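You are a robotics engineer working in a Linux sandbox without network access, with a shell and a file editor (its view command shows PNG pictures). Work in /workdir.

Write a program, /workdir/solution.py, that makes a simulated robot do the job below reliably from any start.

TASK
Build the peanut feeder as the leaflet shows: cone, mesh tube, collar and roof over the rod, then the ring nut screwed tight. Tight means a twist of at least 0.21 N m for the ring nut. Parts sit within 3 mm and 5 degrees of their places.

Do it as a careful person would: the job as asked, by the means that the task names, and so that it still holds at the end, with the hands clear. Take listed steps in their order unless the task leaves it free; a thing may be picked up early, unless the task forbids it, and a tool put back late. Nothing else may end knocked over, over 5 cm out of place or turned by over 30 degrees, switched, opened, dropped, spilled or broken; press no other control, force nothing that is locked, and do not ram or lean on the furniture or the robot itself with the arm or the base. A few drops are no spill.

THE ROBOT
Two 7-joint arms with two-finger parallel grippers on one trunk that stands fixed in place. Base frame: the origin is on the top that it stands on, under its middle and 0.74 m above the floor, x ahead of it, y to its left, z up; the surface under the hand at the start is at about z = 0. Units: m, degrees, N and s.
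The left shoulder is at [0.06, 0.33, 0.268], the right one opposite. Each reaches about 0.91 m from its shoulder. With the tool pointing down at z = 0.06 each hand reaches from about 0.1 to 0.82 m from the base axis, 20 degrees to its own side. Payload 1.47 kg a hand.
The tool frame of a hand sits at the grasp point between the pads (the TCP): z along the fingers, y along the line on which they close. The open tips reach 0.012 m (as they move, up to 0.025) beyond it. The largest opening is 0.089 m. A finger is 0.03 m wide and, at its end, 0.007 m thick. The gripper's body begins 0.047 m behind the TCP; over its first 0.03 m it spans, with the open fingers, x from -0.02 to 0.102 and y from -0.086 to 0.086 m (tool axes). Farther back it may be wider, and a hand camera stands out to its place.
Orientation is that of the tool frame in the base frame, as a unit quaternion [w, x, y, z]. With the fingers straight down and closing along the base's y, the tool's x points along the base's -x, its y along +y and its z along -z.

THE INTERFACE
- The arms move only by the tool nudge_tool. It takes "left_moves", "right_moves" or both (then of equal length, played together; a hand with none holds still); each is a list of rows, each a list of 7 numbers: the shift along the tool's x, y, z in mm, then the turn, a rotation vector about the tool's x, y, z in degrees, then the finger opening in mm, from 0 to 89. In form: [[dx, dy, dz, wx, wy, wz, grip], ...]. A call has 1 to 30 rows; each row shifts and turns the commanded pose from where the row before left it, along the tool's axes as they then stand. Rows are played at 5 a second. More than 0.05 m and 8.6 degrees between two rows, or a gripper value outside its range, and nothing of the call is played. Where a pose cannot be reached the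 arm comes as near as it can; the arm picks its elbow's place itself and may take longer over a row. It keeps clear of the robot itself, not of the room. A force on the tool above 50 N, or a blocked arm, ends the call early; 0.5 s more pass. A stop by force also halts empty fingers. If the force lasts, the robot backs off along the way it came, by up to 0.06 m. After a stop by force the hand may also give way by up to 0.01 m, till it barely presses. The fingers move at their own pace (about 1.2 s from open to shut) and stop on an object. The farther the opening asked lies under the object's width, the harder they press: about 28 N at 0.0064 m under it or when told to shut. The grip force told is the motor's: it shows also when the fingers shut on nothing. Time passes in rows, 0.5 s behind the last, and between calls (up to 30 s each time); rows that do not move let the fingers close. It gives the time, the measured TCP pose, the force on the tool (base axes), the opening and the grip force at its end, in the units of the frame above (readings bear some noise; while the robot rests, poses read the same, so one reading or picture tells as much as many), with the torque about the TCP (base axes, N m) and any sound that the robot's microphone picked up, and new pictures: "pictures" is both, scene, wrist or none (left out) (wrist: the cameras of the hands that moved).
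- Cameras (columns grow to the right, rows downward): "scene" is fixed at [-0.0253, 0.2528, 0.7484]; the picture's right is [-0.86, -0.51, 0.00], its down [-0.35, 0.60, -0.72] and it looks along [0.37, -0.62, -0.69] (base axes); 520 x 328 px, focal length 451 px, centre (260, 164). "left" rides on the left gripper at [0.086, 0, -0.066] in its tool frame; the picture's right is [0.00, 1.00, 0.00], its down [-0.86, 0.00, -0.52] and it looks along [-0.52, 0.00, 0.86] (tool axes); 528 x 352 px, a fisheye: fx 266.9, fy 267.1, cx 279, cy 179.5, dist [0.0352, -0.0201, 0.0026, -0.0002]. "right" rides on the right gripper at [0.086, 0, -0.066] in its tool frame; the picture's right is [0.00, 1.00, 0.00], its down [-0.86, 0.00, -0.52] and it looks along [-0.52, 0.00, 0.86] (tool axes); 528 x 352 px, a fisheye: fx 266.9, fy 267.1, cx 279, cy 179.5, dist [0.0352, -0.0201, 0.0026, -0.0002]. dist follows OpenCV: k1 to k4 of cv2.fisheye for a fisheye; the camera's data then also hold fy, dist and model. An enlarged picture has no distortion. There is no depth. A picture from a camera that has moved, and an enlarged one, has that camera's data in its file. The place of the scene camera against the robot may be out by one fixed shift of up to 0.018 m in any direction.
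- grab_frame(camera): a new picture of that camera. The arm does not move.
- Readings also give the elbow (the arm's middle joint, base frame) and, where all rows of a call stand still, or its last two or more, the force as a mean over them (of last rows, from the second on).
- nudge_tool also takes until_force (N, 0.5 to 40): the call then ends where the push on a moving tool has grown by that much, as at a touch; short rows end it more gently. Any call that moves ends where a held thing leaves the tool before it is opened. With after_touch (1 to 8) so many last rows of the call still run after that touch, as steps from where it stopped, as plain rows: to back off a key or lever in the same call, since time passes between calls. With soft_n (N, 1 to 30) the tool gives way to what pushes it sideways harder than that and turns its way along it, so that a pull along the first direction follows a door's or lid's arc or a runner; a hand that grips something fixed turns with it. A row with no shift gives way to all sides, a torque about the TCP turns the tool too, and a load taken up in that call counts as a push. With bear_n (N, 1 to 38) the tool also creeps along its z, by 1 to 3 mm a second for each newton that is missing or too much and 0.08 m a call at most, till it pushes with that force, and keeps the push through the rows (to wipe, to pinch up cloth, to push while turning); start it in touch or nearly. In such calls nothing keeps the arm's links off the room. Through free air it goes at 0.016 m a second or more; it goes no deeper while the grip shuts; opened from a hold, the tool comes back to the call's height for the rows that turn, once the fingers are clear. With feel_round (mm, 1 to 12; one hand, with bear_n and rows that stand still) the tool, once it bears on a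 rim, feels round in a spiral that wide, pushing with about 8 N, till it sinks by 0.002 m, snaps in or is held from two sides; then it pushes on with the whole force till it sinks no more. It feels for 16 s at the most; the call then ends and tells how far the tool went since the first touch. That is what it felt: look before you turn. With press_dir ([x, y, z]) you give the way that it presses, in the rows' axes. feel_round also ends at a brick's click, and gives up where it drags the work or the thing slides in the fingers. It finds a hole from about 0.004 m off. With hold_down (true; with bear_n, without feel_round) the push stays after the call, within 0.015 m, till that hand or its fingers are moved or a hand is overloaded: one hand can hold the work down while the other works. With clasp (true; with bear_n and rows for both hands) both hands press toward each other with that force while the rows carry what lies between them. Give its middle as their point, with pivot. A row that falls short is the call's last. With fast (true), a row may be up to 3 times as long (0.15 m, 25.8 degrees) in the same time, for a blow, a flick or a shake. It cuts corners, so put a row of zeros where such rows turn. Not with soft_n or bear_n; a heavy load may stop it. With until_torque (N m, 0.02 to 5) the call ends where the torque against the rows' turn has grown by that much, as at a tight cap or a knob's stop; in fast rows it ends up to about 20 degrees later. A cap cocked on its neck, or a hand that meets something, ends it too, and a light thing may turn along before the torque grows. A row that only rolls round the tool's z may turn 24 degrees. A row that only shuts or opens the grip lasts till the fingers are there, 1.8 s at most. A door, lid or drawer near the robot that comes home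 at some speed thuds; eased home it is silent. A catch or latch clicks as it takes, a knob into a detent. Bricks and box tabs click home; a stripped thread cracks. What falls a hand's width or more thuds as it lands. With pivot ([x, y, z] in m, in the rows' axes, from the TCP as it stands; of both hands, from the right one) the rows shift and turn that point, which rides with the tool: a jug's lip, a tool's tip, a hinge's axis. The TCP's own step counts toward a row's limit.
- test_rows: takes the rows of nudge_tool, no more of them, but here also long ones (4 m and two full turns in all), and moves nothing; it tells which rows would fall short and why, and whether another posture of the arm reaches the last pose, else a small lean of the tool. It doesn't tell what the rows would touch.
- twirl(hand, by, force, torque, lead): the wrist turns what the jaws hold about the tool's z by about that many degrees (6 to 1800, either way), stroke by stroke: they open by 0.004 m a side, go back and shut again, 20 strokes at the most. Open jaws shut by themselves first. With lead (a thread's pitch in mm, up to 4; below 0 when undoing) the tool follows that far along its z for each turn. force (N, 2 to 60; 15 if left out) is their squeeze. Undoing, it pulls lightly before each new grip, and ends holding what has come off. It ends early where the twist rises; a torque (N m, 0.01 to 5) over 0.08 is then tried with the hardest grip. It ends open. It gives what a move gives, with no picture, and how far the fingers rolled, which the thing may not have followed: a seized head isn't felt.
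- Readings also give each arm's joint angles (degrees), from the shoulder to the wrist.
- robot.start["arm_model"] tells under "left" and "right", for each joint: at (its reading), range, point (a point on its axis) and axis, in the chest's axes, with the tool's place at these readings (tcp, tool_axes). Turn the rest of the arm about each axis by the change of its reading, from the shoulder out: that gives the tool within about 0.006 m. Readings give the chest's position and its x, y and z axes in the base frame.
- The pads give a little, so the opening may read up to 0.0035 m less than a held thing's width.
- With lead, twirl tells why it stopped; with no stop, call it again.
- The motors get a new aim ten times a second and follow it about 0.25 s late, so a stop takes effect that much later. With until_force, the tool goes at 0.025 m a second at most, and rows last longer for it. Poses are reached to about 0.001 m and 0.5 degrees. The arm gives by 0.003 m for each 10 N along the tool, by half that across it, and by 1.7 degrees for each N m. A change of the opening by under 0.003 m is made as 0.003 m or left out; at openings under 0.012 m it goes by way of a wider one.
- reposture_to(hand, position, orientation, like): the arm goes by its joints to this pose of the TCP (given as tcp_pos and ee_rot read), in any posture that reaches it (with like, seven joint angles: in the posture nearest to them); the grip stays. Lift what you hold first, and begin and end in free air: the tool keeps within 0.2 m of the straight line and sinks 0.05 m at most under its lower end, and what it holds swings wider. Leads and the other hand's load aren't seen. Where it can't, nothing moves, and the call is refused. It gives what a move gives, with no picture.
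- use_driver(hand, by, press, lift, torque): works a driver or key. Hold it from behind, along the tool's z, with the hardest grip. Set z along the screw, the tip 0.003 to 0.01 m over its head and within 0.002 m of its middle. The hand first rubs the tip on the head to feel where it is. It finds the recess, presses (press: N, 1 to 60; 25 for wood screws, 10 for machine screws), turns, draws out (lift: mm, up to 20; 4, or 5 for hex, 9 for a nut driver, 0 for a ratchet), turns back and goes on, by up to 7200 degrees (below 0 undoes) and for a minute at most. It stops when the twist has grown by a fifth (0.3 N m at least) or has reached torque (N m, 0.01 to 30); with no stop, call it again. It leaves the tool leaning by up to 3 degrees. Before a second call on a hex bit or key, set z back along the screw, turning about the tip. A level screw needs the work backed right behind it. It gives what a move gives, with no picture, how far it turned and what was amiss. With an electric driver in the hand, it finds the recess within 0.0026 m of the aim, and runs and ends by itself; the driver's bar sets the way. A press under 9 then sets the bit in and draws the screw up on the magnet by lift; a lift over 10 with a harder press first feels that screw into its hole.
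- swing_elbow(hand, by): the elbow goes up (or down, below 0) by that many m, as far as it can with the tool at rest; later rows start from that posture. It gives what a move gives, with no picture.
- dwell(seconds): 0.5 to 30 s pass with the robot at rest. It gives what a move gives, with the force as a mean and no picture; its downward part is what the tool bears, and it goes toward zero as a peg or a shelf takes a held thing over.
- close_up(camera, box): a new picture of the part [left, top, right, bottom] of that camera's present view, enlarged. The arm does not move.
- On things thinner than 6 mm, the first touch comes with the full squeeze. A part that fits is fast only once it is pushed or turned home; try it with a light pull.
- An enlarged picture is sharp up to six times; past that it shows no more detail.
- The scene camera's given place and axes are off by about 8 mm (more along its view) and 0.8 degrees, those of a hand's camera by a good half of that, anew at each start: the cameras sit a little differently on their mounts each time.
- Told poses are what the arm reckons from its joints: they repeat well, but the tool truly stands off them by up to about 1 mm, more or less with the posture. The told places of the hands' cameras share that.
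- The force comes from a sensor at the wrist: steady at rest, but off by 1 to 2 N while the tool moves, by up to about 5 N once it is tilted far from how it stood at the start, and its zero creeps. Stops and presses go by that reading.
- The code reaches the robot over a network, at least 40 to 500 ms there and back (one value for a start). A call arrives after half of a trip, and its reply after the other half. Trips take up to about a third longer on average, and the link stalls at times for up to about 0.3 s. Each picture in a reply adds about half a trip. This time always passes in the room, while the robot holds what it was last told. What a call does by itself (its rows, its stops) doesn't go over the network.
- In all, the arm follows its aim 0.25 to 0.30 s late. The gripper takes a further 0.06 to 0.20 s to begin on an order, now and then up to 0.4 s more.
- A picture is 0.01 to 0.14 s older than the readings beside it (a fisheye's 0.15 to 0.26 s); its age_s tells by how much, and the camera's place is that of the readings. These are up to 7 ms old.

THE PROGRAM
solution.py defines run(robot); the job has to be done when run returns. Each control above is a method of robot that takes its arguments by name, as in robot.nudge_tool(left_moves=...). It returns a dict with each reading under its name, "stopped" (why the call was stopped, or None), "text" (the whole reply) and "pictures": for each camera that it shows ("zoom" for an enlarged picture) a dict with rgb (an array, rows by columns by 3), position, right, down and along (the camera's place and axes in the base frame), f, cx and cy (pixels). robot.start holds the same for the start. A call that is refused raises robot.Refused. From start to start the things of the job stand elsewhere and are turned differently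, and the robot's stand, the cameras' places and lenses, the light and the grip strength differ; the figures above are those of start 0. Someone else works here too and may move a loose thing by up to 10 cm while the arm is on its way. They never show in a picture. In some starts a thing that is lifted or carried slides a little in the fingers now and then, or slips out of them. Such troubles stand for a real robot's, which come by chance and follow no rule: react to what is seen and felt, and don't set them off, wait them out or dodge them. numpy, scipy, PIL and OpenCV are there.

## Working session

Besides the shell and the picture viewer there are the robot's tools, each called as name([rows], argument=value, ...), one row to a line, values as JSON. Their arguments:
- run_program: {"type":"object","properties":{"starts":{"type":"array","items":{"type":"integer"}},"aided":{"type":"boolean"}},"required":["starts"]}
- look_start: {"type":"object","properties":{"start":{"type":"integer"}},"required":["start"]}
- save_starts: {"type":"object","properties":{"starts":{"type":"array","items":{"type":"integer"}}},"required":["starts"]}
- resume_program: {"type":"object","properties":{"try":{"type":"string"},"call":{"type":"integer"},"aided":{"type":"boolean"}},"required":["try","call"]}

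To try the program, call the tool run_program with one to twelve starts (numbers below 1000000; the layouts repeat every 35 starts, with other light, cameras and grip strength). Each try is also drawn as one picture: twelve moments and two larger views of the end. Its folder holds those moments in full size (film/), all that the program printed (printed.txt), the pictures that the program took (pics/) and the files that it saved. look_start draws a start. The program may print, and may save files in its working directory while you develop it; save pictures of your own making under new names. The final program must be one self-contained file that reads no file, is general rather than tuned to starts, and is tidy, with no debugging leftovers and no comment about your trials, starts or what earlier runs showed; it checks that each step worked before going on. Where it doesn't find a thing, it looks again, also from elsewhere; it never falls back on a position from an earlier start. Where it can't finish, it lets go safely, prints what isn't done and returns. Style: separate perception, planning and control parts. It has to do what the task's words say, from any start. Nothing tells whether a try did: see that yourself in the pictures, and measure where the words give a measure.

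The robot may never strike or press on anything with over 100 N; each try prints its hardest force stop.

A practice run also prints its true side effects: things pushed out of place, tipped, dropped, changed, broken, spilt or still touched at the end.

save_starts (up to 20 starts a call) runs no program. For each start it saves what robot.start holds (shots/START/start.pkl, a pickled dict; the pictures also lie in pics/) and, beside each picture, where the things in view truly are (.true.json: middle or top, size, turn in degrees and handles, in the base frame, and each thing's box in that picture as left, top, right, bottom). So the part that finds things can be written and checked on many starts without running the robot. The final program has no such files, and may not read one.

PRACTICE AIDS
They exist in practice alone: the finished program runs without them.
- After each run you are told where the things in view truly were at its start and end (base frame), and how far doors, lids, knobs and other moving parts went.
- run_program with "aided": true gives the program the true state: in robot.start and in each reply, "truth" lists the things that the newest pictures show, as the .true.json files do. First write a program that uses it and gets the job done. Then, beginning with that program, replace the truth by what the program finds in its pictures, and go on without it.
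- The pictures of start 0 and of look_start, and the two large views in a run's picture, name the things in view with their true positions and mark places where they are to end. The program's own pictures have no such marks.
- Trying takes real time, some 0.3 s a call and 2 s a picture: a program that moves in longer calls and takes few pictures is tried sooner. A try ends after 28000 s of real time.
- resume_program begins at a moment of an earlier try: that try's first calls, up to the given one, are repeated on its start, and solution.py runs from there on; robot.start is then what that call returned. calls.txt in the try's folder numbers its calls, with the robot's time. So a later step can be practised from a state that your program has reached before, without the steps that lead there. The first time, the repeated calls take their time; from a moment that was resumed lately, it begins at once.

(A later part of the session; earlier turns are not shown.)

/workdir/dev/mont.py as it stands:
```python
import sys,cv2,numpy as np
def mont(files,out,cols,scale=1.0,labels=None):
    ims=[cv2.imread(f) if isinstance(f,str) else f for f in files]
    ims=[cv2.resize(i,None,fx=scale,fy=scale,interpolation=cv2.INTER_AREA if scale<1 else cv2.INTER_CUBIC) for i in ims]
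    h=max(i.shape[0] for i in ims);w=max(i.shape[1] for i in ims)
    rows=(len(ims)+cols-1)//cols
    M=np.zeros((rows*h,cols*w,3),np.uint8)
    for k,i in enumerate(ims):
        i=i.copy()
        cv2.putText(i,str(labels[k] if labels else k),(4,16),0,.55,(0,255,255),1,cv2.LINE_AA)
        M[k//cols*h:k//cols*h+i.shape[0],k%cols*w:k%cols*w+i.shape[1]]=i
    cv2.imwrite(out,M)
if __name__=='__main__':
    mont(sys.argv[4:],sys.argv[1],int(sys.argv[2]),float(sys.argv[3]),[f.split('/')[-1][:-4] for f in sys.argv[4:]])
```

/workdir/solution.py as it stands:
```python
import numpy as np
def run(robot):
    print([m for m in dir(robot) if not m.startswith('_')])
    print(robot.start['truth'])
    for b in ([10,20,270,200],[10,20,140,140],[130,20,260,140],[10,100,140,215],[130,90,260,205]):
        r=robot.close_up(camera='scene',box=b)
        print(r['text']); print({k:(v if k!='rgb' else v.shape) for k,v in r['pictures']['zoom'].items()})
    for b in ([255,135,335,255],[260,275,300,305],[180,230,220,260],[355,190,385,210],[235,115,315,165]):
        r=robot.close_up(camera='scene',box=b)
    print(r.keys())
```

View /workdir/dev/a.png

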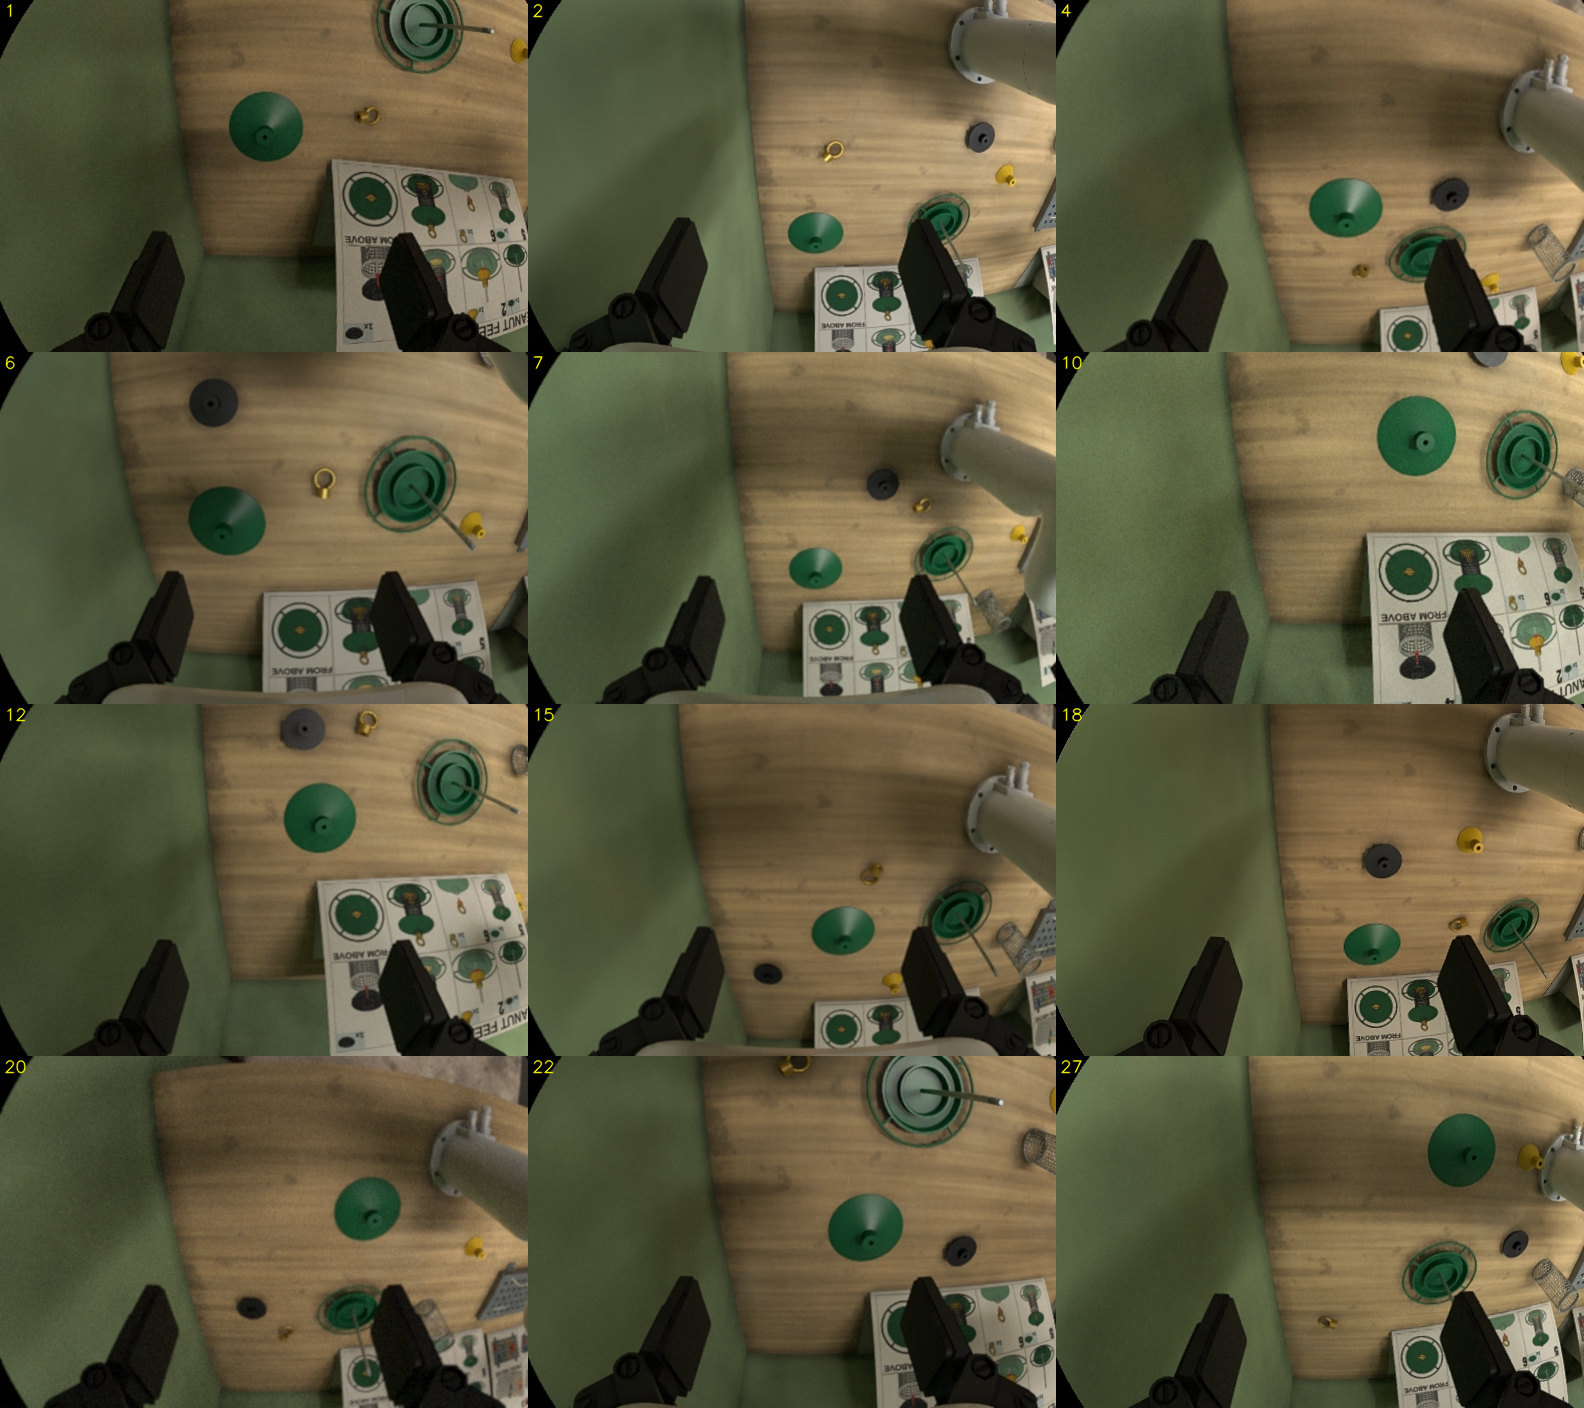

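```bash
cd /workdir; cat > dev/base.py <<'E'
import numpy as np, cv2, pickle, json, time
from scipy.spatial.transform import Rotation as Rot

def quat_mat(q):
    return Rot.from_quat([q[1], q[2], q[3], q[0]]).as_matrix()
def mat_quat(R):
    q = Rot.from_matrix(R).as_quat(); return [float(q[3]), float(q[0]), float(q[1]), float(q[2])]
def tool_rot(yaw, lean):
    y, l = np.radians([yaw, lean])
    c, s = np.cos(l), np.sin(l)
    return Rot.from_rotvec([0, 0, y]).as_matrix() @ np.array([[c, 0, -s], [0, -1, 0], [-s, 0, -c]])

class View:
    def __init__(s, pic):
        s.rgb = pic['rgb']; s.pos = np.array(pic['position'], float)
        s.R = Rot.from_matrix(np.array([pic['right'], pic['down'], pic['along']], float).T).as_matrix()
        s.f = np.array([pic['f'], pic.get('fy', pic['f'])]); s.c = np.array([pic['cx'], pic['cy']])
        s.k = np.array(pic['dist']) if pic.get('model') == 'fisheye' else None
    def project(s, P):
        q = (np.asarray(P, float) - s.pos) @ s.R
        if s.k is None:
            return q[..., :2] / q[..., 2:] * s.f + s.c
        r = np.hypot(q[..., 0], q[..., 1]) + 1e-12
        t = np.arctan2(r, q[..., 2]); t2 = t * t
        d = t * (1 + t2 * (s.k[0] + t2 * (s.k[1] + t2 * (s.k[2] + t2 * s.k[3]))))
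        return q[..., :2] * (d / r)[..., None] * s.f + s.c
    def rays(s, uv):
        m = (np.asarray(uv, float) - s.c) / s.f
        if s.k is None:
            q = np.concatenate([m, np.ones(m.shape[:-1] + (1,))], -1); q /= np.linalg.norm(q, axis=-1, keepdims=True)
        else:
            d = np.hypot(m[..., 0], m[..., 1]) + 1e-12; t = d.copy()
            for _ in range(8):
                t2 = t * t; t = d / (1 + t2 * (s.k[0] + t2 * (s.k[1] + t2 * (s.k[2] + t2 * s.k[3]))))
            q = np.concatenate([m * (np.sin(t) / d)[..., None], np.cos(t)[..., None]], -1)
        return q @ s.R.T
    def on_plane(s, uv, z=0):
        d = s.rays(uv); return s.pos + d * ((z - s.pos[2]) / d[..., 2:])

class Arm:
    def __init__(s, robot, side):
        s.robot, s.side = robot, side; s.take(robot.start); s.grip = 89 if s.width > .08 else 0
    def take(s, r):
        s.r = r; k = s.side
        s.p = np.array(r[k + '_tcp_pos']); s.R = quat_mat(r[k + '_ee_rot']); s.q = np.array(r[k + '_joint angles'])
        s.F = np.array(r[k + '_contact_force']); s.T = np.array(r[k + '_ft_torque']); s.width = r[k + '_grip_width']
        return r
    def play(s, rows, **kw):
        for i in range(0, len(rows), 30):
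            r = s.take(s.robot.nudge_tool(**{s.side + '_moves': [[float(x) for x in w] for w in rows[i:i + 30]]}, **kw))
            if r['stopped']: print('STOP', r['stopped']); break
        return r
    def rows(s, poses):
        p, R, out = s.p, s.R, []
        for p2, R2 in poses:
            out.append([*(R.T @ (p2 - p) * 1000), *np.degrees(Rot.from_matrix(R.T @ R2).as_rotvec()), s.grip]); p, R = p2, R2
        return out
    def go(s, p, R=None, step=.035, turn=7, **kw):
        p = np.array(p, float); R = s.R if R is None else R
        w = Rot.from_matrix(s.R.T @ R).as_rotvec()
        n = max(1, int(np.ceil(max(np.linalg.norm(p - s.p) / step, np.degrees(np.linalg.norm(w)) / turn))))
        return s.play(s.rows([(s.p + (p - s.p) * t, s.R @ Rot.from_rotvec(w * t).as_matrix()) for t in np.arange(1, n + 1) / n]), **kw)
    def fingers(s, g, n=1):
        s.grip = g; return s.play([[0] * 6 + [g]] * n)
    def tell(s, tag=''):
        print(tag, 'p', s.p.round(4).tolist(), 'q', s.q.tolist(), 'F', s.F.tolist(), 'T', s.T.tolist(), 'w', s.width, s.r[s.side + '_finger_force'])
E
cat > dev/rect.py <<'E'
import sys;sys.path.insert(0,'dev')
from base import *
from mont import mont
ims=[]
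S=[int(a) for a in sys.argv[1:]]
for s in S:
    d=pickle.load(open(f'shots/{s}/start.pkl','rb'))
    X,Y=np.meshgrid(np.arange(.8,-.15,-.003),np.arange(.35,-1.0,-.003),indexing='ij')
    P=np.stack([X,Y,0*X],-1)
    out=np.zeros(X.shape+(3,),np.uint8)
    for c in ['scene','left','right']:
        v=View(d['pictures'][c]); uv=v.project(P).astype(np.float32)
        im=cv2.remap(v.rgb,uv[...,0],uv[...,1],cv2.INTER_LINEAR)
        m=(im.min(-1)>8)
        if c=='right': m&=Y<-.25
        if c=='left': m&=Y>-.25
        out[m]=im[m]
    out=out[...,::-1].copy()
    for x in np.arange(-.1,.8,.1): cv2.line(out,(0,int((.8-x)/.003)),(450,int((.8-x)/.003)),(255,0,0) if abs(x)>.01 else (0,0,255),1)
    for y in np.arange(-.9,.35,.1): cv2.line(out,(int((.35-y)/.003),0),(int((.35-y)/.003),400),(255,0,0) if abs(y)>.01 else (0,0,255),1)
    ims.append(out)
mont(ims,'dev/a.png',4,1,S)
E
python3 dev/rect.py 0 1 2 6 7 8 12 14 15 22 27 34
```

```text
(no output)
```

View /workdir/dev/a.png

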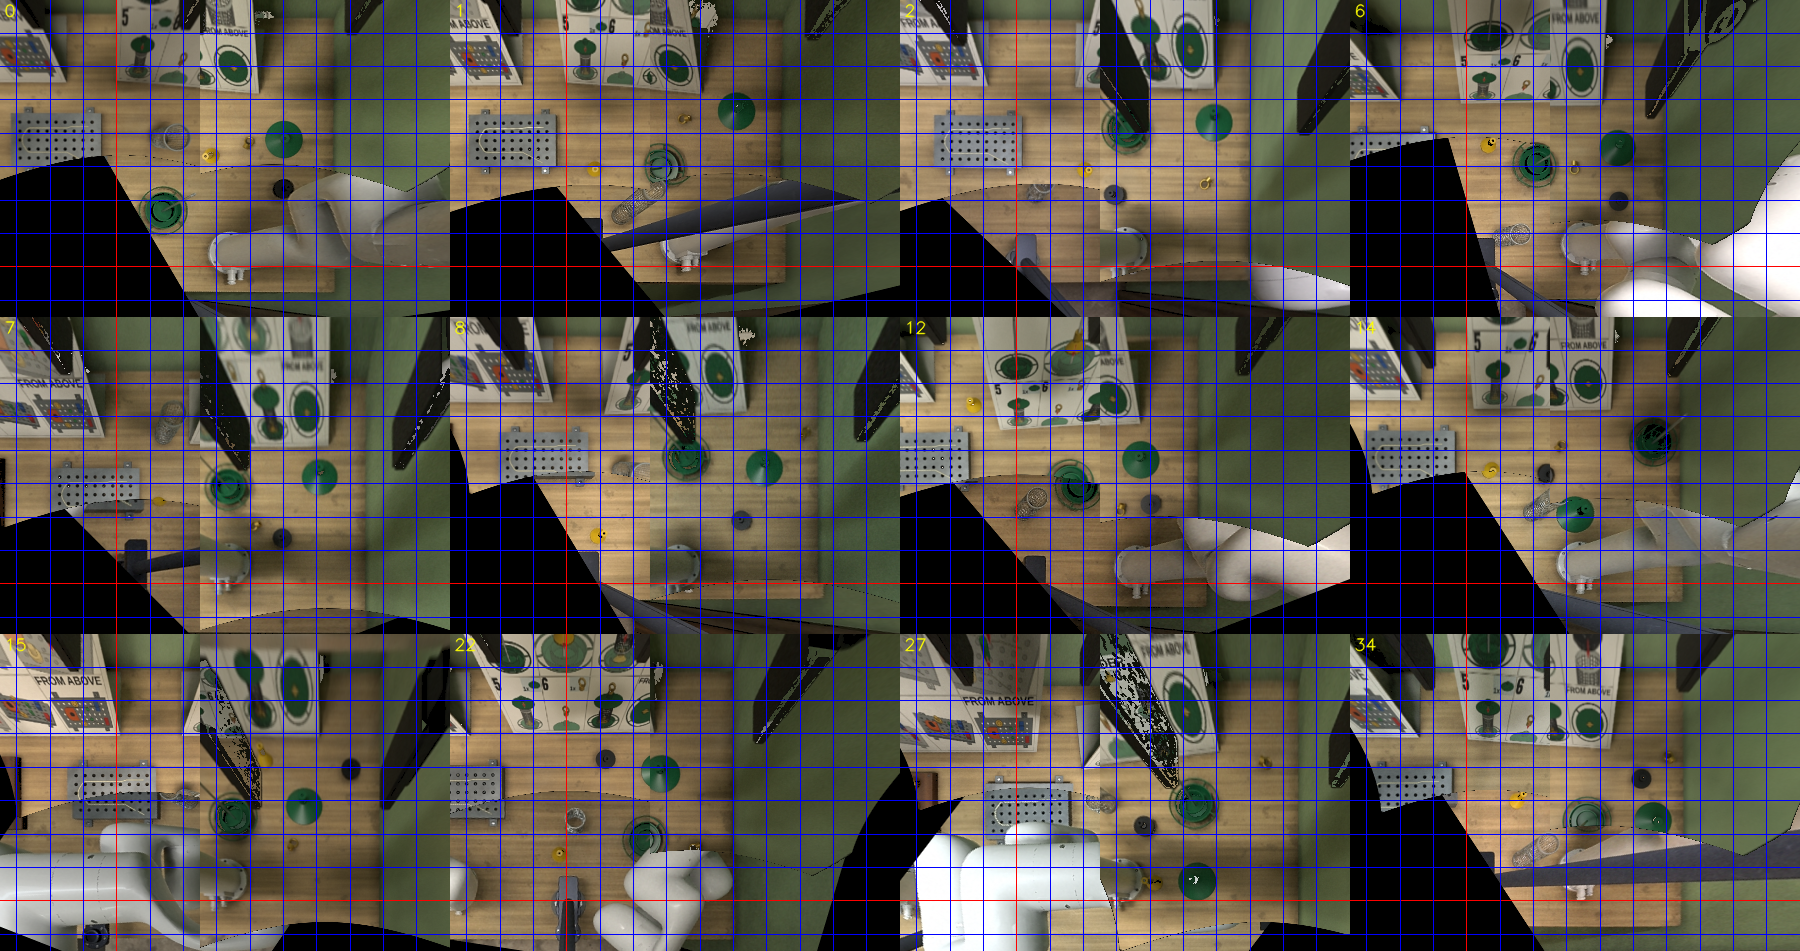

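```bash
cd /workdir; cat > dev/log.py <<'E'

class Logged:
    """dev only: keeps every reply"""
    def __init__(s, robot):
        s._r = robot; s.start = robot.start; s.Refused = robot.Refused; s.log = [('start', {}, robot.start)]
    def __getattr__(s, name):
        def call(**kw):
            r = getattr(s._r, name)(**kw); s.log.append((name, kw, r)); return r
        return call
    def save(s):
        pickle.dump(s.log, open('log.pkl', 'wb'))
def truth_of(r):
    return {t['name']: t for t in r['truth']}
def look(arm, P, size):
    robot = arm.robot
    pic = robot.grab_frame(camera=arm.side)['pictures'][arm.side]
    return zoom(arm, View(pic), P, size)
def zoom(arm, v, P, size):
    uv = v.project(P); h = size / np.linalg.norm(P - v.pos) * 267 / 2
    box = [int(max(0, uv[0] - 1.5 * h)), int(max(0, uv[1] - h)), int(min(528, uv[0] + 1.5 * h)), int(min(352, uv[1] + h))]
    r = arm.robot.close_up(camera=arm.side, box=box)
    return r
def cam_view(arm):
    Rc = np.array([[0, -.8553, -.5183], [1, 0, 0], [0, -.5183, .8553]])
    C = arm.R @ Rc
    return View(dict(rgb=None, position=arm.p + arm.R @ [.0865, 0, -.0663], right=C[:, 0], down=C[:, 1], along=C[:, 2], f=266.9, fy=267.1, cx=279, cy=179.5, model='fisheye', dist=[0.0352, -0.0201, 0.0026, -0.0002]))
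def aim(P, yaw, lean, dist):
    R = tool_rot(yaw, lean)
    return np.array(P) - R @ np.array([-.5183, 0, .8553]) * dist - R @ [.0865, 0, -.0663], R
def run(robot):
    robot = Logged(robot)
    try:
        main(robot)
    finally:
        robot.save()
E
cat > dev/e1.py <<'E'
def main(robot):
    T = truth_of(robot.start)
    L, A = Arm(robot, 'left'), Arm(robot, 'right')
    L.go([.35, .25, .36], tool_rot(200, 0)); L.tell('L')
    A.go([.33, -.35, .33], tool_rot(90, 0)); A.tell()
    A.go([.33, -.35, .33], tool_rot(0, 0)); A.tell()
    print(robot.test_rows(right_moves=A.rows([(np.array([.15,-.33,.03]), tool_rot(0, 0))]))['text'])
    print(robot.test_rows(right_moves=A.rows([(np.array([.15,-.33,.03]), tool_rot(0, 25))]))['text'])
    print(robot.test_rows(right_moves=A.rows([(np.array([.33,-.33,.1]), tool_rot(0, 25)),(np.array([.15,-.33,.03]), tool_rot(0, 40))])))
    def views(name, z, size, specs):
        P = np.array(T[name]['centre']); P[2] = z
        for yaw, lean, dist in specs:
            p, R = aim(P, yaw, lean, dist)
            A.go([*A.p[:2], max(A.p[2], .24)]); A.go([*p[:2], max(p[2], .24)], R); A.go(p); A.tell(name)
            zoom(A, cam_view(A), P, size)
    views('feeder cone', .016, .06, [(0, -31, .2), (-30, 15, .2), (-90, 30, .24)])
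    views('ring nut', .007, .05, [(0, -31, .2), (63, 20, .22), (-27, 15, .2), (-117, 20, .26)])
    views('tube collar', .012, .07, [(-40, -31, .2), (60, 30, .22)])
    views('feeder roof', .018, .13, [(-30, -31, .22), (70, 30, .24)])
    views('mesh tube', .055, .14, [(30, -31, .27), (-60, 20, .24)])
    views('feeder dish', .05, .2, [(60, -31, .3), (90, 0, .3), (-30, 15, .35)])
    P = np.array(T['feeder dish']['centre']); P[2] = .148
    zoom(A, cam_view(A), P, .04)
    P[2] = .01
    zoom(A, cam_view(A), P, .12)
    A.go([.3, -.2, .33]);  A.go([.3, -.12, .33], tool_rot(0, 0))
    print(robot.grab_frame(camera='right')['text'])
    r = L.take(robot.reposture_to(hand='left', position=[.3, .08, .38], orientation=mat_quat(tool_rot(90, 59)))); L.tell('L')
    print(r['text'])
    look(L, A.p + [0, 0, .09], .3)
    zoom(L, cam_view(L), A.p + [0, 0, .02], .12)
    A.go(A.p, tool_rot(90, 0))
    zoom(L, cam_view(L), A.p + [0, 0, .09], .3)
    A.go(A.p, tool_rot(-90, 0))
    zoom(L, cam_view(L), A.p + [0, 0, .02], .12)
    A.fingers(18); A.tell()
    zoom(L, cam_view(L), A.p + [0, 0, .02], .12)
    robot.grab_frame(camera='right')
    A.go(A.p, tool_rot(0, 0))
    zoom(L, cam_view(L), A.p + [0, 0, .02], .12)
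    for g in (0, 18, 35, 56, 89):
        A.fingers(g); A.go([.25, -.25, .3], tool_rot(90, 0)); A.go([.23, -.33, .035])
        r = A.go([.23, -.33, 0], step=.002, until_force=3); A.tell('touch %d' % g)
        A.go([.23, -.33, .1])
    print(r['text'])
E
cat dev/base.py dev/log.py dev/e1.py > solution.py
```

```text
(no output)
```

run_program(starts=[0], aided=true)

```text
start 0: the program ran to its end; ended at 165 s after 114 calls; force stops 0; side effects: pressed on door frame with the arm or base; picture: runs/004_start0/film.png
truly, at the start (base frame, m): feeder dish middle [0.183, -0.13, 0.079], turned 11.0 degrees; feeder cone middle [0.331, -0.283, 0.017], turned 124.0 degrees; mesh tube middle [0.38, -0.13, 0.055], turned 133.0 degrees; tube collar middle [0.25, -0.485, 0.012], turned 93.0 degrees; feeder roof middle [0.381, -0.498, 0.018], turned -177.0 degrees; ring nut middle [0.372, -0.394, 0.007], turned 63.0 degrees; peanut feeder leaflet middle [0.628, -0.221, 0.133], turned -95.0 degrees; bending jig leaflet middle [0.639, 0.35, 0.133], turned -90.0 degrees
truly, at the end (base frame, m): feeder dish middle [0.183, -0.13, 0.079], turned 11.0 degrees; feeder cone middle [0.331, -0.283, 0.017], turned 124.0 degrees; mesh tube middle [0.38, -0.13, 0.055], turned 133.0 degrees; tube collar middle [0.25, -0.485, 0.012], turned 93.0 degrees; feeder roof middle [0.381, -0.498, 0.018], turned -177.0 degrees; ring nut middle [0.372, -0.394, 0.007], turned 63.0 degrees; peanut feeder leaflet middle [0.628, -0.221, 0.133], turned -95.0 degrees
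 0.0349 0.0
STOP stopped in row 1 (right hand): the arm was blocked; the commanded pose is now the measured one
STOP stopped in row 2 (right hand): the arm was blocked (forearm on something outside); the commanded pose is now the measured one
STOP stopped in row 1 (right hand): the arm was blocked (forearm on something outside); the commanded pose is now the measured one
STOP stopped in row 3 (right hand): the arm was blocked (forearm on something outside); the commanded pose is now the measured one
touch 56 p [0.2264, -0.3336, 0.0741] q [32.0, -64.6, -44.4, 181.0, -46.3, 68.6, -52.6] F [0.5, 0.1, 0.1] T [-0.03, 0.07, 0.0] w 0.0561 0.1
STOP stopped in row 1 (right hand): the arm was blocked (forearm on something outside); the commanded pose is now the measured one
STOP stopped in row 2 (right hand): the arm was blocked (forearm on something outside); the commanded pose is now the measured one
STOP stopped in row 2 (right hand): the arm was blocked (forearm on something outside); the commanded pose is now the measured one
STOP stopped in row 4 (right hand): the arm was blocked (forearm on something outside); the commanded pose is now the measured one
touch 89 p [0.2229, -0.3384, 0.0688] q [32.1, -64.2, -46.8, 181.1, -48.5, 69.2, -50.0] F [0.6, -0.2, -0.3] T [0.02, 0.09, 0.0] w 0.0888 0.0
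STOP stopped in row 1 (right hand): the arm was blocked (forearm on something outside); the commanded pose is now the measured one
time: 164.2
left_tcp_pos: [0.2997, 0.0802, 0.3802]
left_ee_rot: [0.35, 0.615, 0.615, -0.348]
left_contact_force: [0.2, -0.3, -0.6]
left_ft_torque: [-0.06, 0.02, -0.03]
left_grip_width: 0.0888
left_finger_force: 0.1
left_joint angles: [1.4, -48.5, 7.6, 148.8, 65.9, 79.9, 83.5]
left_elbow: [-0.1251, 0.3268, 0.5011]
right_tcp_pos: [0.2229, -0.3384, 0.0688]
right_ee_rot: [0.003, 0.745, 0.665, -0.051]
right_contact_force: [0.6, -0.2, -0.3]
right_ft_torque: [0.02, 0.09, 0.0]
right_grip_width: 0.0888
right_finger_force: 0.0
right_joint angles: [32.1, -64.2, -46.8, 181.1, -48.5, 69.2, -50.0]
right_elbow: [-0.13, -0.4938, 0.4279]
right joints allow a turn about the tool's z of: [220.0, -70.0]
the right forearm leant on something, up to 47 N
chest position: [0.0001, 0.0002, 0.2679]
chest axes: [[1.0, 0.0001, -0.0002], [-0.0001, 1.0, -0.0002], [0.0002, 0.0002, 1.0]]
hardest press of base, trunk or arm so far: 122 N
stops so far: 17
stopped in row 4 (right hand): the arm was blocked (forearm on something outside); the commanded pose is now the measured one
```

```bash
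cd /workdir; d=$(ls -d runs/* | tail -1); ls $d; cat $d/printed.txt
```

```text
calls.txt
film
film.png
log.pkl
pics
printed.txt
solution.py
L p [0.3495, 0.2505, 0.3598] q [14.6, -34.1, 0.4, 125.9, 0.5, 88.1, -145.1] F [-0.2, -0.1, 0.1] T [0.01, -0.03, 0.0] w 0.0888 0.1
 p [0.3307, -0.3504, 0.3299] q [-135.9, -101.8, 23.4, 123.2, 50.5, 149.3, 175.5] F [0.1, -0.2, 0.2] T [0.03, 0.01, 0.01] w 0.0888 0.0
 p [0.3305, -0.3496, 0.3302] q [-142.3, -103.8, 19.7, 121.8, 49.5, 154.3, 175.1] F [0.0, -0.2, 0.1] T [0.03, 0.0, 0.01] w 0.0888 0.1
right hand would fall short: row 1 (row 1: the arm would meet the robot's body; short by 0.349 m and 84.0 degrees; no clear posture reaches the last pose from here; it does with the tool turned by [0.0, 30.0, 0.0] degrees about the base axes)
right hand would fall short: row 1 (row 1: the arm would meet the robot's body; short by 0.348 m and 86.0 degrees; another posture of the arm reaches the last pose)
{'stopped': None, 'text': "right hand would fall short: row 1, 2 (row 1: the arm would meet the robot's body; short by 0.231 m and 87.0 degrees; another posture of the arm reaches the last pose)", 'right hand would fall short': "row 1, 2 (row 1: the arm would meet the robot's body; short by 0.231 m and 87.0 degrees; another posture of the arm reaches the last pose)", 'truth': [{'name': 'feeder dish', 'centre': [0.183, -0.13, 0.079], 'size': [0.145, 0.145, 0.158], 'yaw': 11.0, 'tilt': 0, 'foot_top_z': [0.0, 0.158]}, {'name': 'feeder cone', 'centre': [0.331, -0.283, 0.017], 'size': [0.046, 0.046, 0.033], 'yaw': 124.0, 'tilt': 0, 'foot_top_z': [0.0, 0.033]}, {'name': 'mesh tube', 'centre': [0.38, -0.13, 0.055], 'size': [0.056, 0.056, 0.11], 'yaw': 133.0, 'tilt': 0, 'foot_top_z': [0.0, 0.11]}, {'name': 'tube collar', 'centre': [0.25, -0.485, 0.012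], 'size': [0.058, 0.058, 0.024], 'yaw': 93.0, 'tilt': 0, 'foot_top_z': [0.0, 0.024]}, {'name': 'feeder roof', 'centre': [0.381, -0.498, 0.018], 'size': [0.112, 0.112, 0.036], 'yaw': -177.0, 'tilt': 0, 'foot_top_z': [0.0, 0.036]}, {'name': 'ring nut', 'centre': [0.372, -0.394, 0.007], 'size': [0.032, 0.018, 0.04], 'yaw': 63.0, 'tilt': 104, 'foot_top_z': [-0.007, 0.02]}, {'name': 'bending pin', 'centre': [0.315, 0.458, 0.028], 'size': [0.015, 0.015, 0.048], 'yaw': -90.0, 'tilt': 0, 'foot_top_z': [0.004, 0.052]}, {'name': 'peanut feeder leaflet', 'centre': [0.628, -0.221, 0.133], 'size': [0.42, 0.193, 0.265], 'yaw': -95.0, 'tilt': 0, 'foot_top_z': [0.0, 0.265]}, {'name': 'bending jig leaflet', 'centre': [0.639, 0.35, 0.133], 'size': [0.42, 0.193, 0.265], 'yaw': -90.0, 'tilt': 0, 'foot_top_z': [0.0, 0.265]}, {'name': 'brass roller', 'centre': [0.385, 0.486, 0.028], 'size': [0.031, 0.031, 0.048], 'yaw': -90.0, 'tilt': 0, 'foot_top_z': [0.004, 0.052]}, {'name': 'brass roller', 'centre': [0.45, 0.486, 0.028], 'size': [0.031, 0.031, 0.048], 'yaw': -90.0, 'tilt': 0, 'foot_top_z': [0.004, 0.052]}], 'pictures': {}}
feeder cone p [0.3287, -0.3477, 0.3225] q [-141.9, -105.3, 19.8, 123.3, 49.6, 154.4, 175.0] F [0.1, -0.1, 0.2] T [0.01, 0.01, 0.0] w 0.0888 0.0
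feeder cone p [0.3287, -0.3477, 0.3226] q [-141.9, -105.3, 19.8, 123.2, 49.5, 154.4, 175.0] F [0.0, -0.2, 0.3] T [0.01, 0.0, 0.0] w 0.0888 0.1
feeder cone p [0.3287, -0.35, 0.3111] q [-142.0, -107.4, 20.3, 125.2, 50.5, 154.5, 175.1] F [0.1, -0.2, 0.3] T [0.02, 0.01, 0.02] w 0.0888 0.1
ring nut p [0.3291, -0.3521, 0.3017] q [-142.1, -109.2, 20.8, 126.8, 51.4, 154.5, 175.1] F [0.0, -0.1, 0.4] T [0.0, -0.01, 0.0] w 0.0888 0.1
ring nut p [0.3291, -0.3521, 0.3015] q [-142.1, -109.2, 20.8, 126.8, 51.4, 154.5, 175.1] F [0.0, 0.0, 0.4] T [-0.01, 0.0, 0.0] w 0.0888 0.0
ring nut p [0.3291, -0.3521, 0.3015] q [-142.1, -109.2, 20.8, 126.8, 51.4, 154.5, 175.1] F [0.2, 0.0, 0.3] T [-0.01, 0.02, 0.0] w 0.0888 0.0
ring nut p [0.3264, -0.4822, 0.1367] q [-126.9, -74.5, 67.4, 147.2, 70.3, 107.7, 21.6] F [-1.1, 0.4, -0.5] T [-0.03, -0.17, -0.05] w 0.0888 0.0
tube collar p [0.2205, -0.4605, 0.2246] q [-53.5, -108.0, 11.7, 181.1, 18.6, 76.8, -13.8] F [1.1, 0.1, 0.5] T [0.01, 0.17, -0.06] w 0.0888 0.2
tube collar p [0.2921, -0.412, 0.1036] q [-37.2, -26.2, 40.2, 161.6, -11.7, 54.4, -54.0] F [2.4, -0.3, 0.2] T [0.07, 0.31, -0.16] w 0.0888 0.0
feeder roof p [0.3478, -0.479, 0.1362] q [-37.1, -38.4, 24.6, 177.9, 40.6, 10.2, -22.0] F [0.5, 0.3, 0.6] T [-0.01, 0.1, -0.03] w 0.0888 0.1
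feeder roof p [0.4159, -0.4005, 0.1192] q [-43.8, -2.0, 47.2, 139.4, -30.8, 58.8, -46.4] F [2.5, -0.3, 0.4] T [0.06, 0.3, -0.18] w 0.0888 0.0
mesh tube p [0.3459, -0.1492, 0.2236] q [-8.2, -63.2, 41.9, 164.9, 57.0, 48.3, -37.1] F [-1.5, 0.9, -0.5] T [-0.11, -0.22, -0.11] w 0.0888 0.0
mesh tube p [0.4209, -0.2015, 0.1729] q [-64.5, -21.1, 69.0, 132.7, 39.6, 71.7, 42.7] F [-0.7, 0.4, -0.8] T [-0.02, -0.07, -0.03] w 0.0888 0.0
feeder dish p [0.1638, -0.1628, 0.2498] q [10.6, -110.7, 15.3, 173.9, 38.5, 94.1, -41.2] F [-1.6, 0.4, -1.1] T [0.01, -0.25, -0.12] w 0.0888 0.0
feeder dish p [0.1834, -0.062, 0.2407] q [3.8, -55.8, 45.6, 143.6, 36.6, 84.0, -61.0] F [0.3, -0.1, 0.0] T [0.01, 0.05, 0.0] w 0.0888 0.0
feeder dish p [0.3145, -0.2056, 0.25] q [-46.3, -48.4, 46.8, 136.9, 37.0, 96.8, 13.6] F [0.1, -0.1, -0.6] T [0.02, 0.03, 0.0] w 0.0888 0.0
taken
L p [0.2996, 0.0801, 0.3802] q [1.3, -48.5, 7.6, 148.9, 65.9, 79.9, 83.6] F [0.3, -0.5, -0.8] T [-0.07, 0.02, -0.05] w 0.0888 0.1
time: 97.4
left_tcp_pos: [0.2996, 0.0801, 0.3802]
left_ee_rot: [0.35, 0.615, 0.616, -0.348]
left_contact_force: [0.3, -0.5, -0.8]
left_ft_torque: [-0.07, 0.02, -0.05]
left_grip_width: 0.0888
left_finger_force: 0.1
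left_joint angles: [1.3, -48.5, 7.6, 148.9, 65.9, 79.9, 83.6]
left_elbow: [-0.1251, 0.3268, 0.5011]
right_tcp_pos: [0.3004, -0.12, 0.3302]
right_ee_rot: [-0.002, 1.0, -0.001, -0.001]
right_contact_force: [0.1, -0.2, -0.1]
right_ft_torque: [0.02, 0.01, 0.0]
right_grip_width: 0.0888
right_finger_force: 0.0
right_joint angles: [-33.9, -55.8, 44.6, 125.7, 36.2, 98.8, 1.5]
right_elbow: [-0.1031, -0.1759, 0.4641]
chest position: [0.0, 0.0001, 0.2679]
chest axes: [[1.0, 0.0, 0.0], [0.0, 1.0, 0.0], [0.0, 0.0, 1.0]]
 p [0.3, -0.1195, 0.3303] q [-51.0, -71.0, 45.2, 123.4, 46.2, 111.9, 78.7] F [0.3, 0.1, -0.2] T [-0.02, 0.03, 0.02] w 0.0176 0.0
STOP stopped in row 6 (right hand): the arm was blocked (forearm on something outside); the commanded pose is now the measured one
STOP stopped in row 4 (right hand): the arm was blocked (forearm on something outside); the commanded pose is now the measured one
touch 0 p [0.2441, -0.2907, 0.1696] q [37.1, -67.9, -23.7, 170.1, -22.2, 76.7, -57.2] F [0.5, 0.1, 0.1] T [-0.03, 0.08, 0.0] w 0.0 22.7
STOP stopped in row 2 (right hand): the arm was blocked (forearm on something outside); the commanded pose is now the measured one
STOP stopped in row 6 (right hand): the arm was blocked (forearm on something outside); the commanded pose is now the measured one
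STOP stopped in row 18 (right hand): the arm was blocked (forearm on something outside); the commanded pose is now the measured one
touch 18 p [0.2412, -0.3106, 0.0795] q [32.7, -62.7, -42.3, 180.9, -42.2, 62.1, -56.7] F [0.3, -0.3, 0.0] T [0.02, 0.03, 0.01] w 0.0181 0.0
STOP stopped in row 1 (right hand): the arm was blocked (forearm on something outside); the commanded pose is now the measured one
STOP stopped in row 2 (right hand): the arm was blocked (forearm on something outside); the commanded pose is now the measured one
STOP stopped in row 1 (right hand): the arm was blocked (forearm on something outside); the commanded pose is now the measured one
STOP stopped in row 2 (right hand): the arm was blocked (forearm on something outside); the commanded pose is now the measured one
touch 35 p [0.2309, -0.3258, 0.0758] q [32.2, -64.1, -43.5, 181.2, -44.9, 66.5, -54.0] F [0.3, -0.1, 0.0] T [0.01, 0.05, 0.01] w 0.0349 0.0
STOP stopped in row 1 (right hand): the arm was blocked; the commanded pose is now the measured one
STOP stopped in row 2 (right hand): the arm was blocked (forearm on something outside); the commanded pose is now the measured one
STOP stopped in row 1 (right hand): the arm was blocked (forearm on something outside); the commanded pose is now the measured one
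STOP stopped in row 3 (right hand): the arm was blocked (forearm on something outside); the commanded pose is now the measured one
touch 56 p [0.2264, -0.3336, 0.0741] q [32.0, -64.6, -44.4, 181.0, -46.3, 68.6, -52.6] F [0.5, 0.1, 0.1] T [-0.03, 0.07, 0.0] w 0.0561 0.1
STOP stopped in row 1 (right hand): the arm was blocked (forearm on something outside); the commanded pose is now the measured one
STOP stopped in row 2 (right hand): the arm was blocked (forearm on something outside); the commanded pose is now the measured one
STOP stopped in row 2 (right hand): the arm was blocked (forearm on something outside); the commanded pose is now the measured one
STOP stopped in row 4 (right hand): the arm was blocked (forearm on something outside); the commanded pose is now the measured one
touch 89 p [0.2229, -0.3384, 0.0688] q [32.1, -64.2, -46.8, 181.1, -48.5, 69.2, -50.0] F [0.6, -0.2, -0.3] T [0.02, 0.09, 0.0] w 0.0888 0.0
STOP stopped in row 1 (right hand): the arm was blocked (forearm on something outside); the commanded pose is now the measured one
time: 164.2
left_tcp_pos: [0.2997, 0.0802, 0.3802]
left_ee_rot: [0.35, 0.615, 0.615, -0.348]
left_contact_force: [0.2, -0.3, -0.6]
left_ft_torque: [-0.06, 0.02, -0.03]
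left_grip_width: 0.0888
left_finger_force: 0.1
left_joint angles: [1.4, -48.5, 7.6, 148.8, 65.9, 79.9, 83.5]
left_elbow: [-0.1251, 0.3268, 0.5011]
right_tcp_pos: [0.2229, -0.3384, 0.0688]
right_ee_rot: [0.003, 0.745, 0.665, -0.051]
right_contact_force: [0.6, -0.2, -0.3]
right_ft_torque: [0.02, 0.09, 0.0]
right_grip_width: 0.0888
right_finger_force: 0.0
right_joint angles: [32.1, -64.2, -46.8, 181.1, -48.5, 69.2, -50.0]
right_elbow: [-0.13, -0.4938, 0.4279]
right joints allow a turn about the tool's z of: [220.0, -70.0]
the right forearm leant on something, up to 47 N
chest position: [0.0001, 0.0002, 0.2679]
chest axes: [[1.0, 0.0001, -0.0002], [-0.0001, 1.0, -0.0002], [0.0002, 0.0002, 1.0]]
hardest press of base, trunk or arm so far: 122 N
stops so far: 17
stopped in row 4 (right hand): the arm was blocked (forearm on something outside); the commanded pose is now the measured one
```

View /workdir/runs/004_start0/film.png

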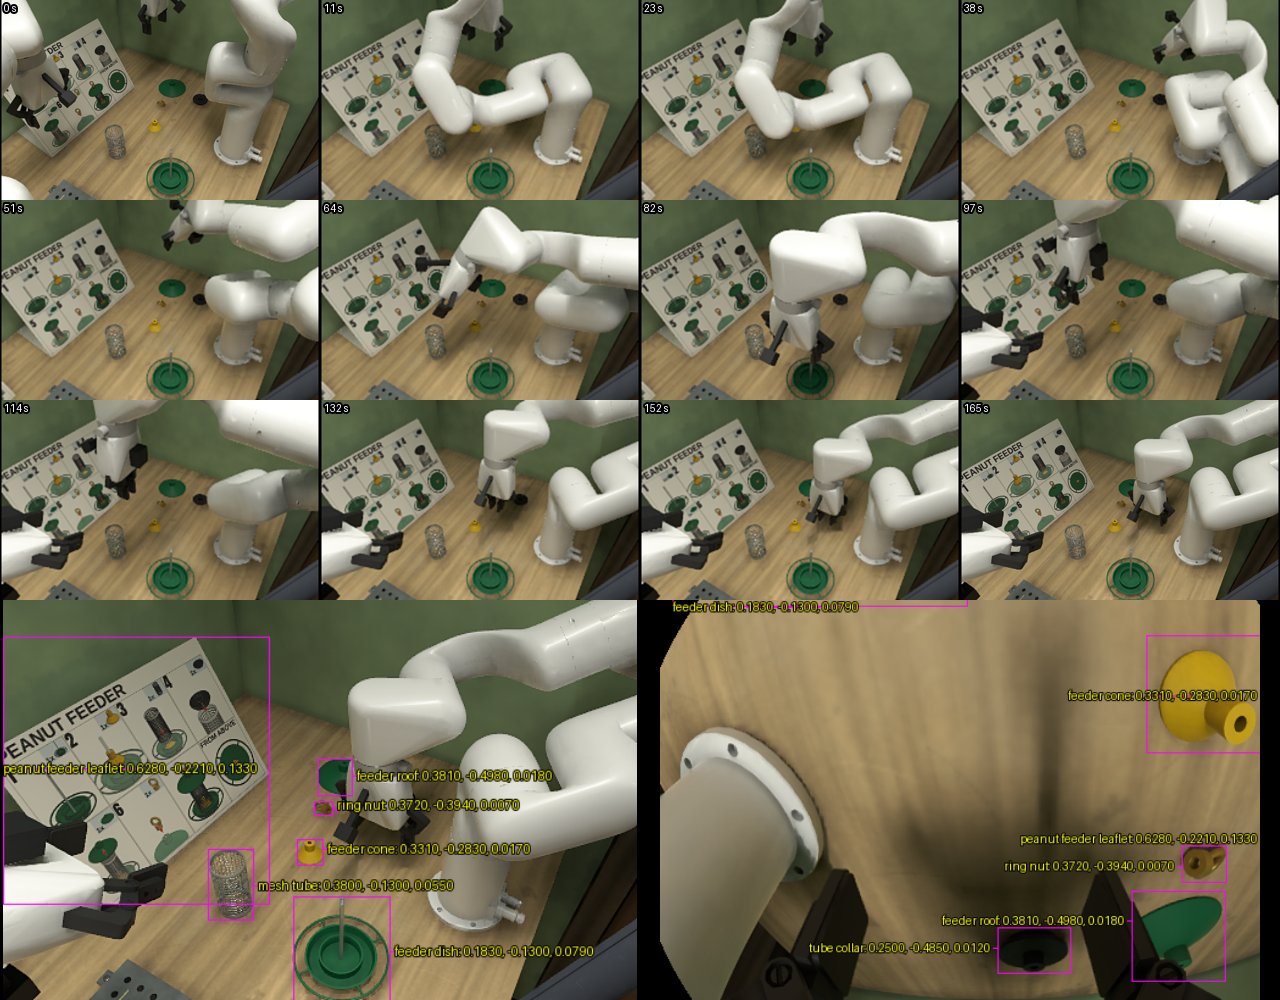

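```bash
cd /workdir; ls runs/004_start0/pics/*.png | wc -l; python3 dev/mont.py dev/a.png 4 0.8 $(ls runs/004_start0/pics/*.png | tail -n +10 | head -24)
```

```text
30
```

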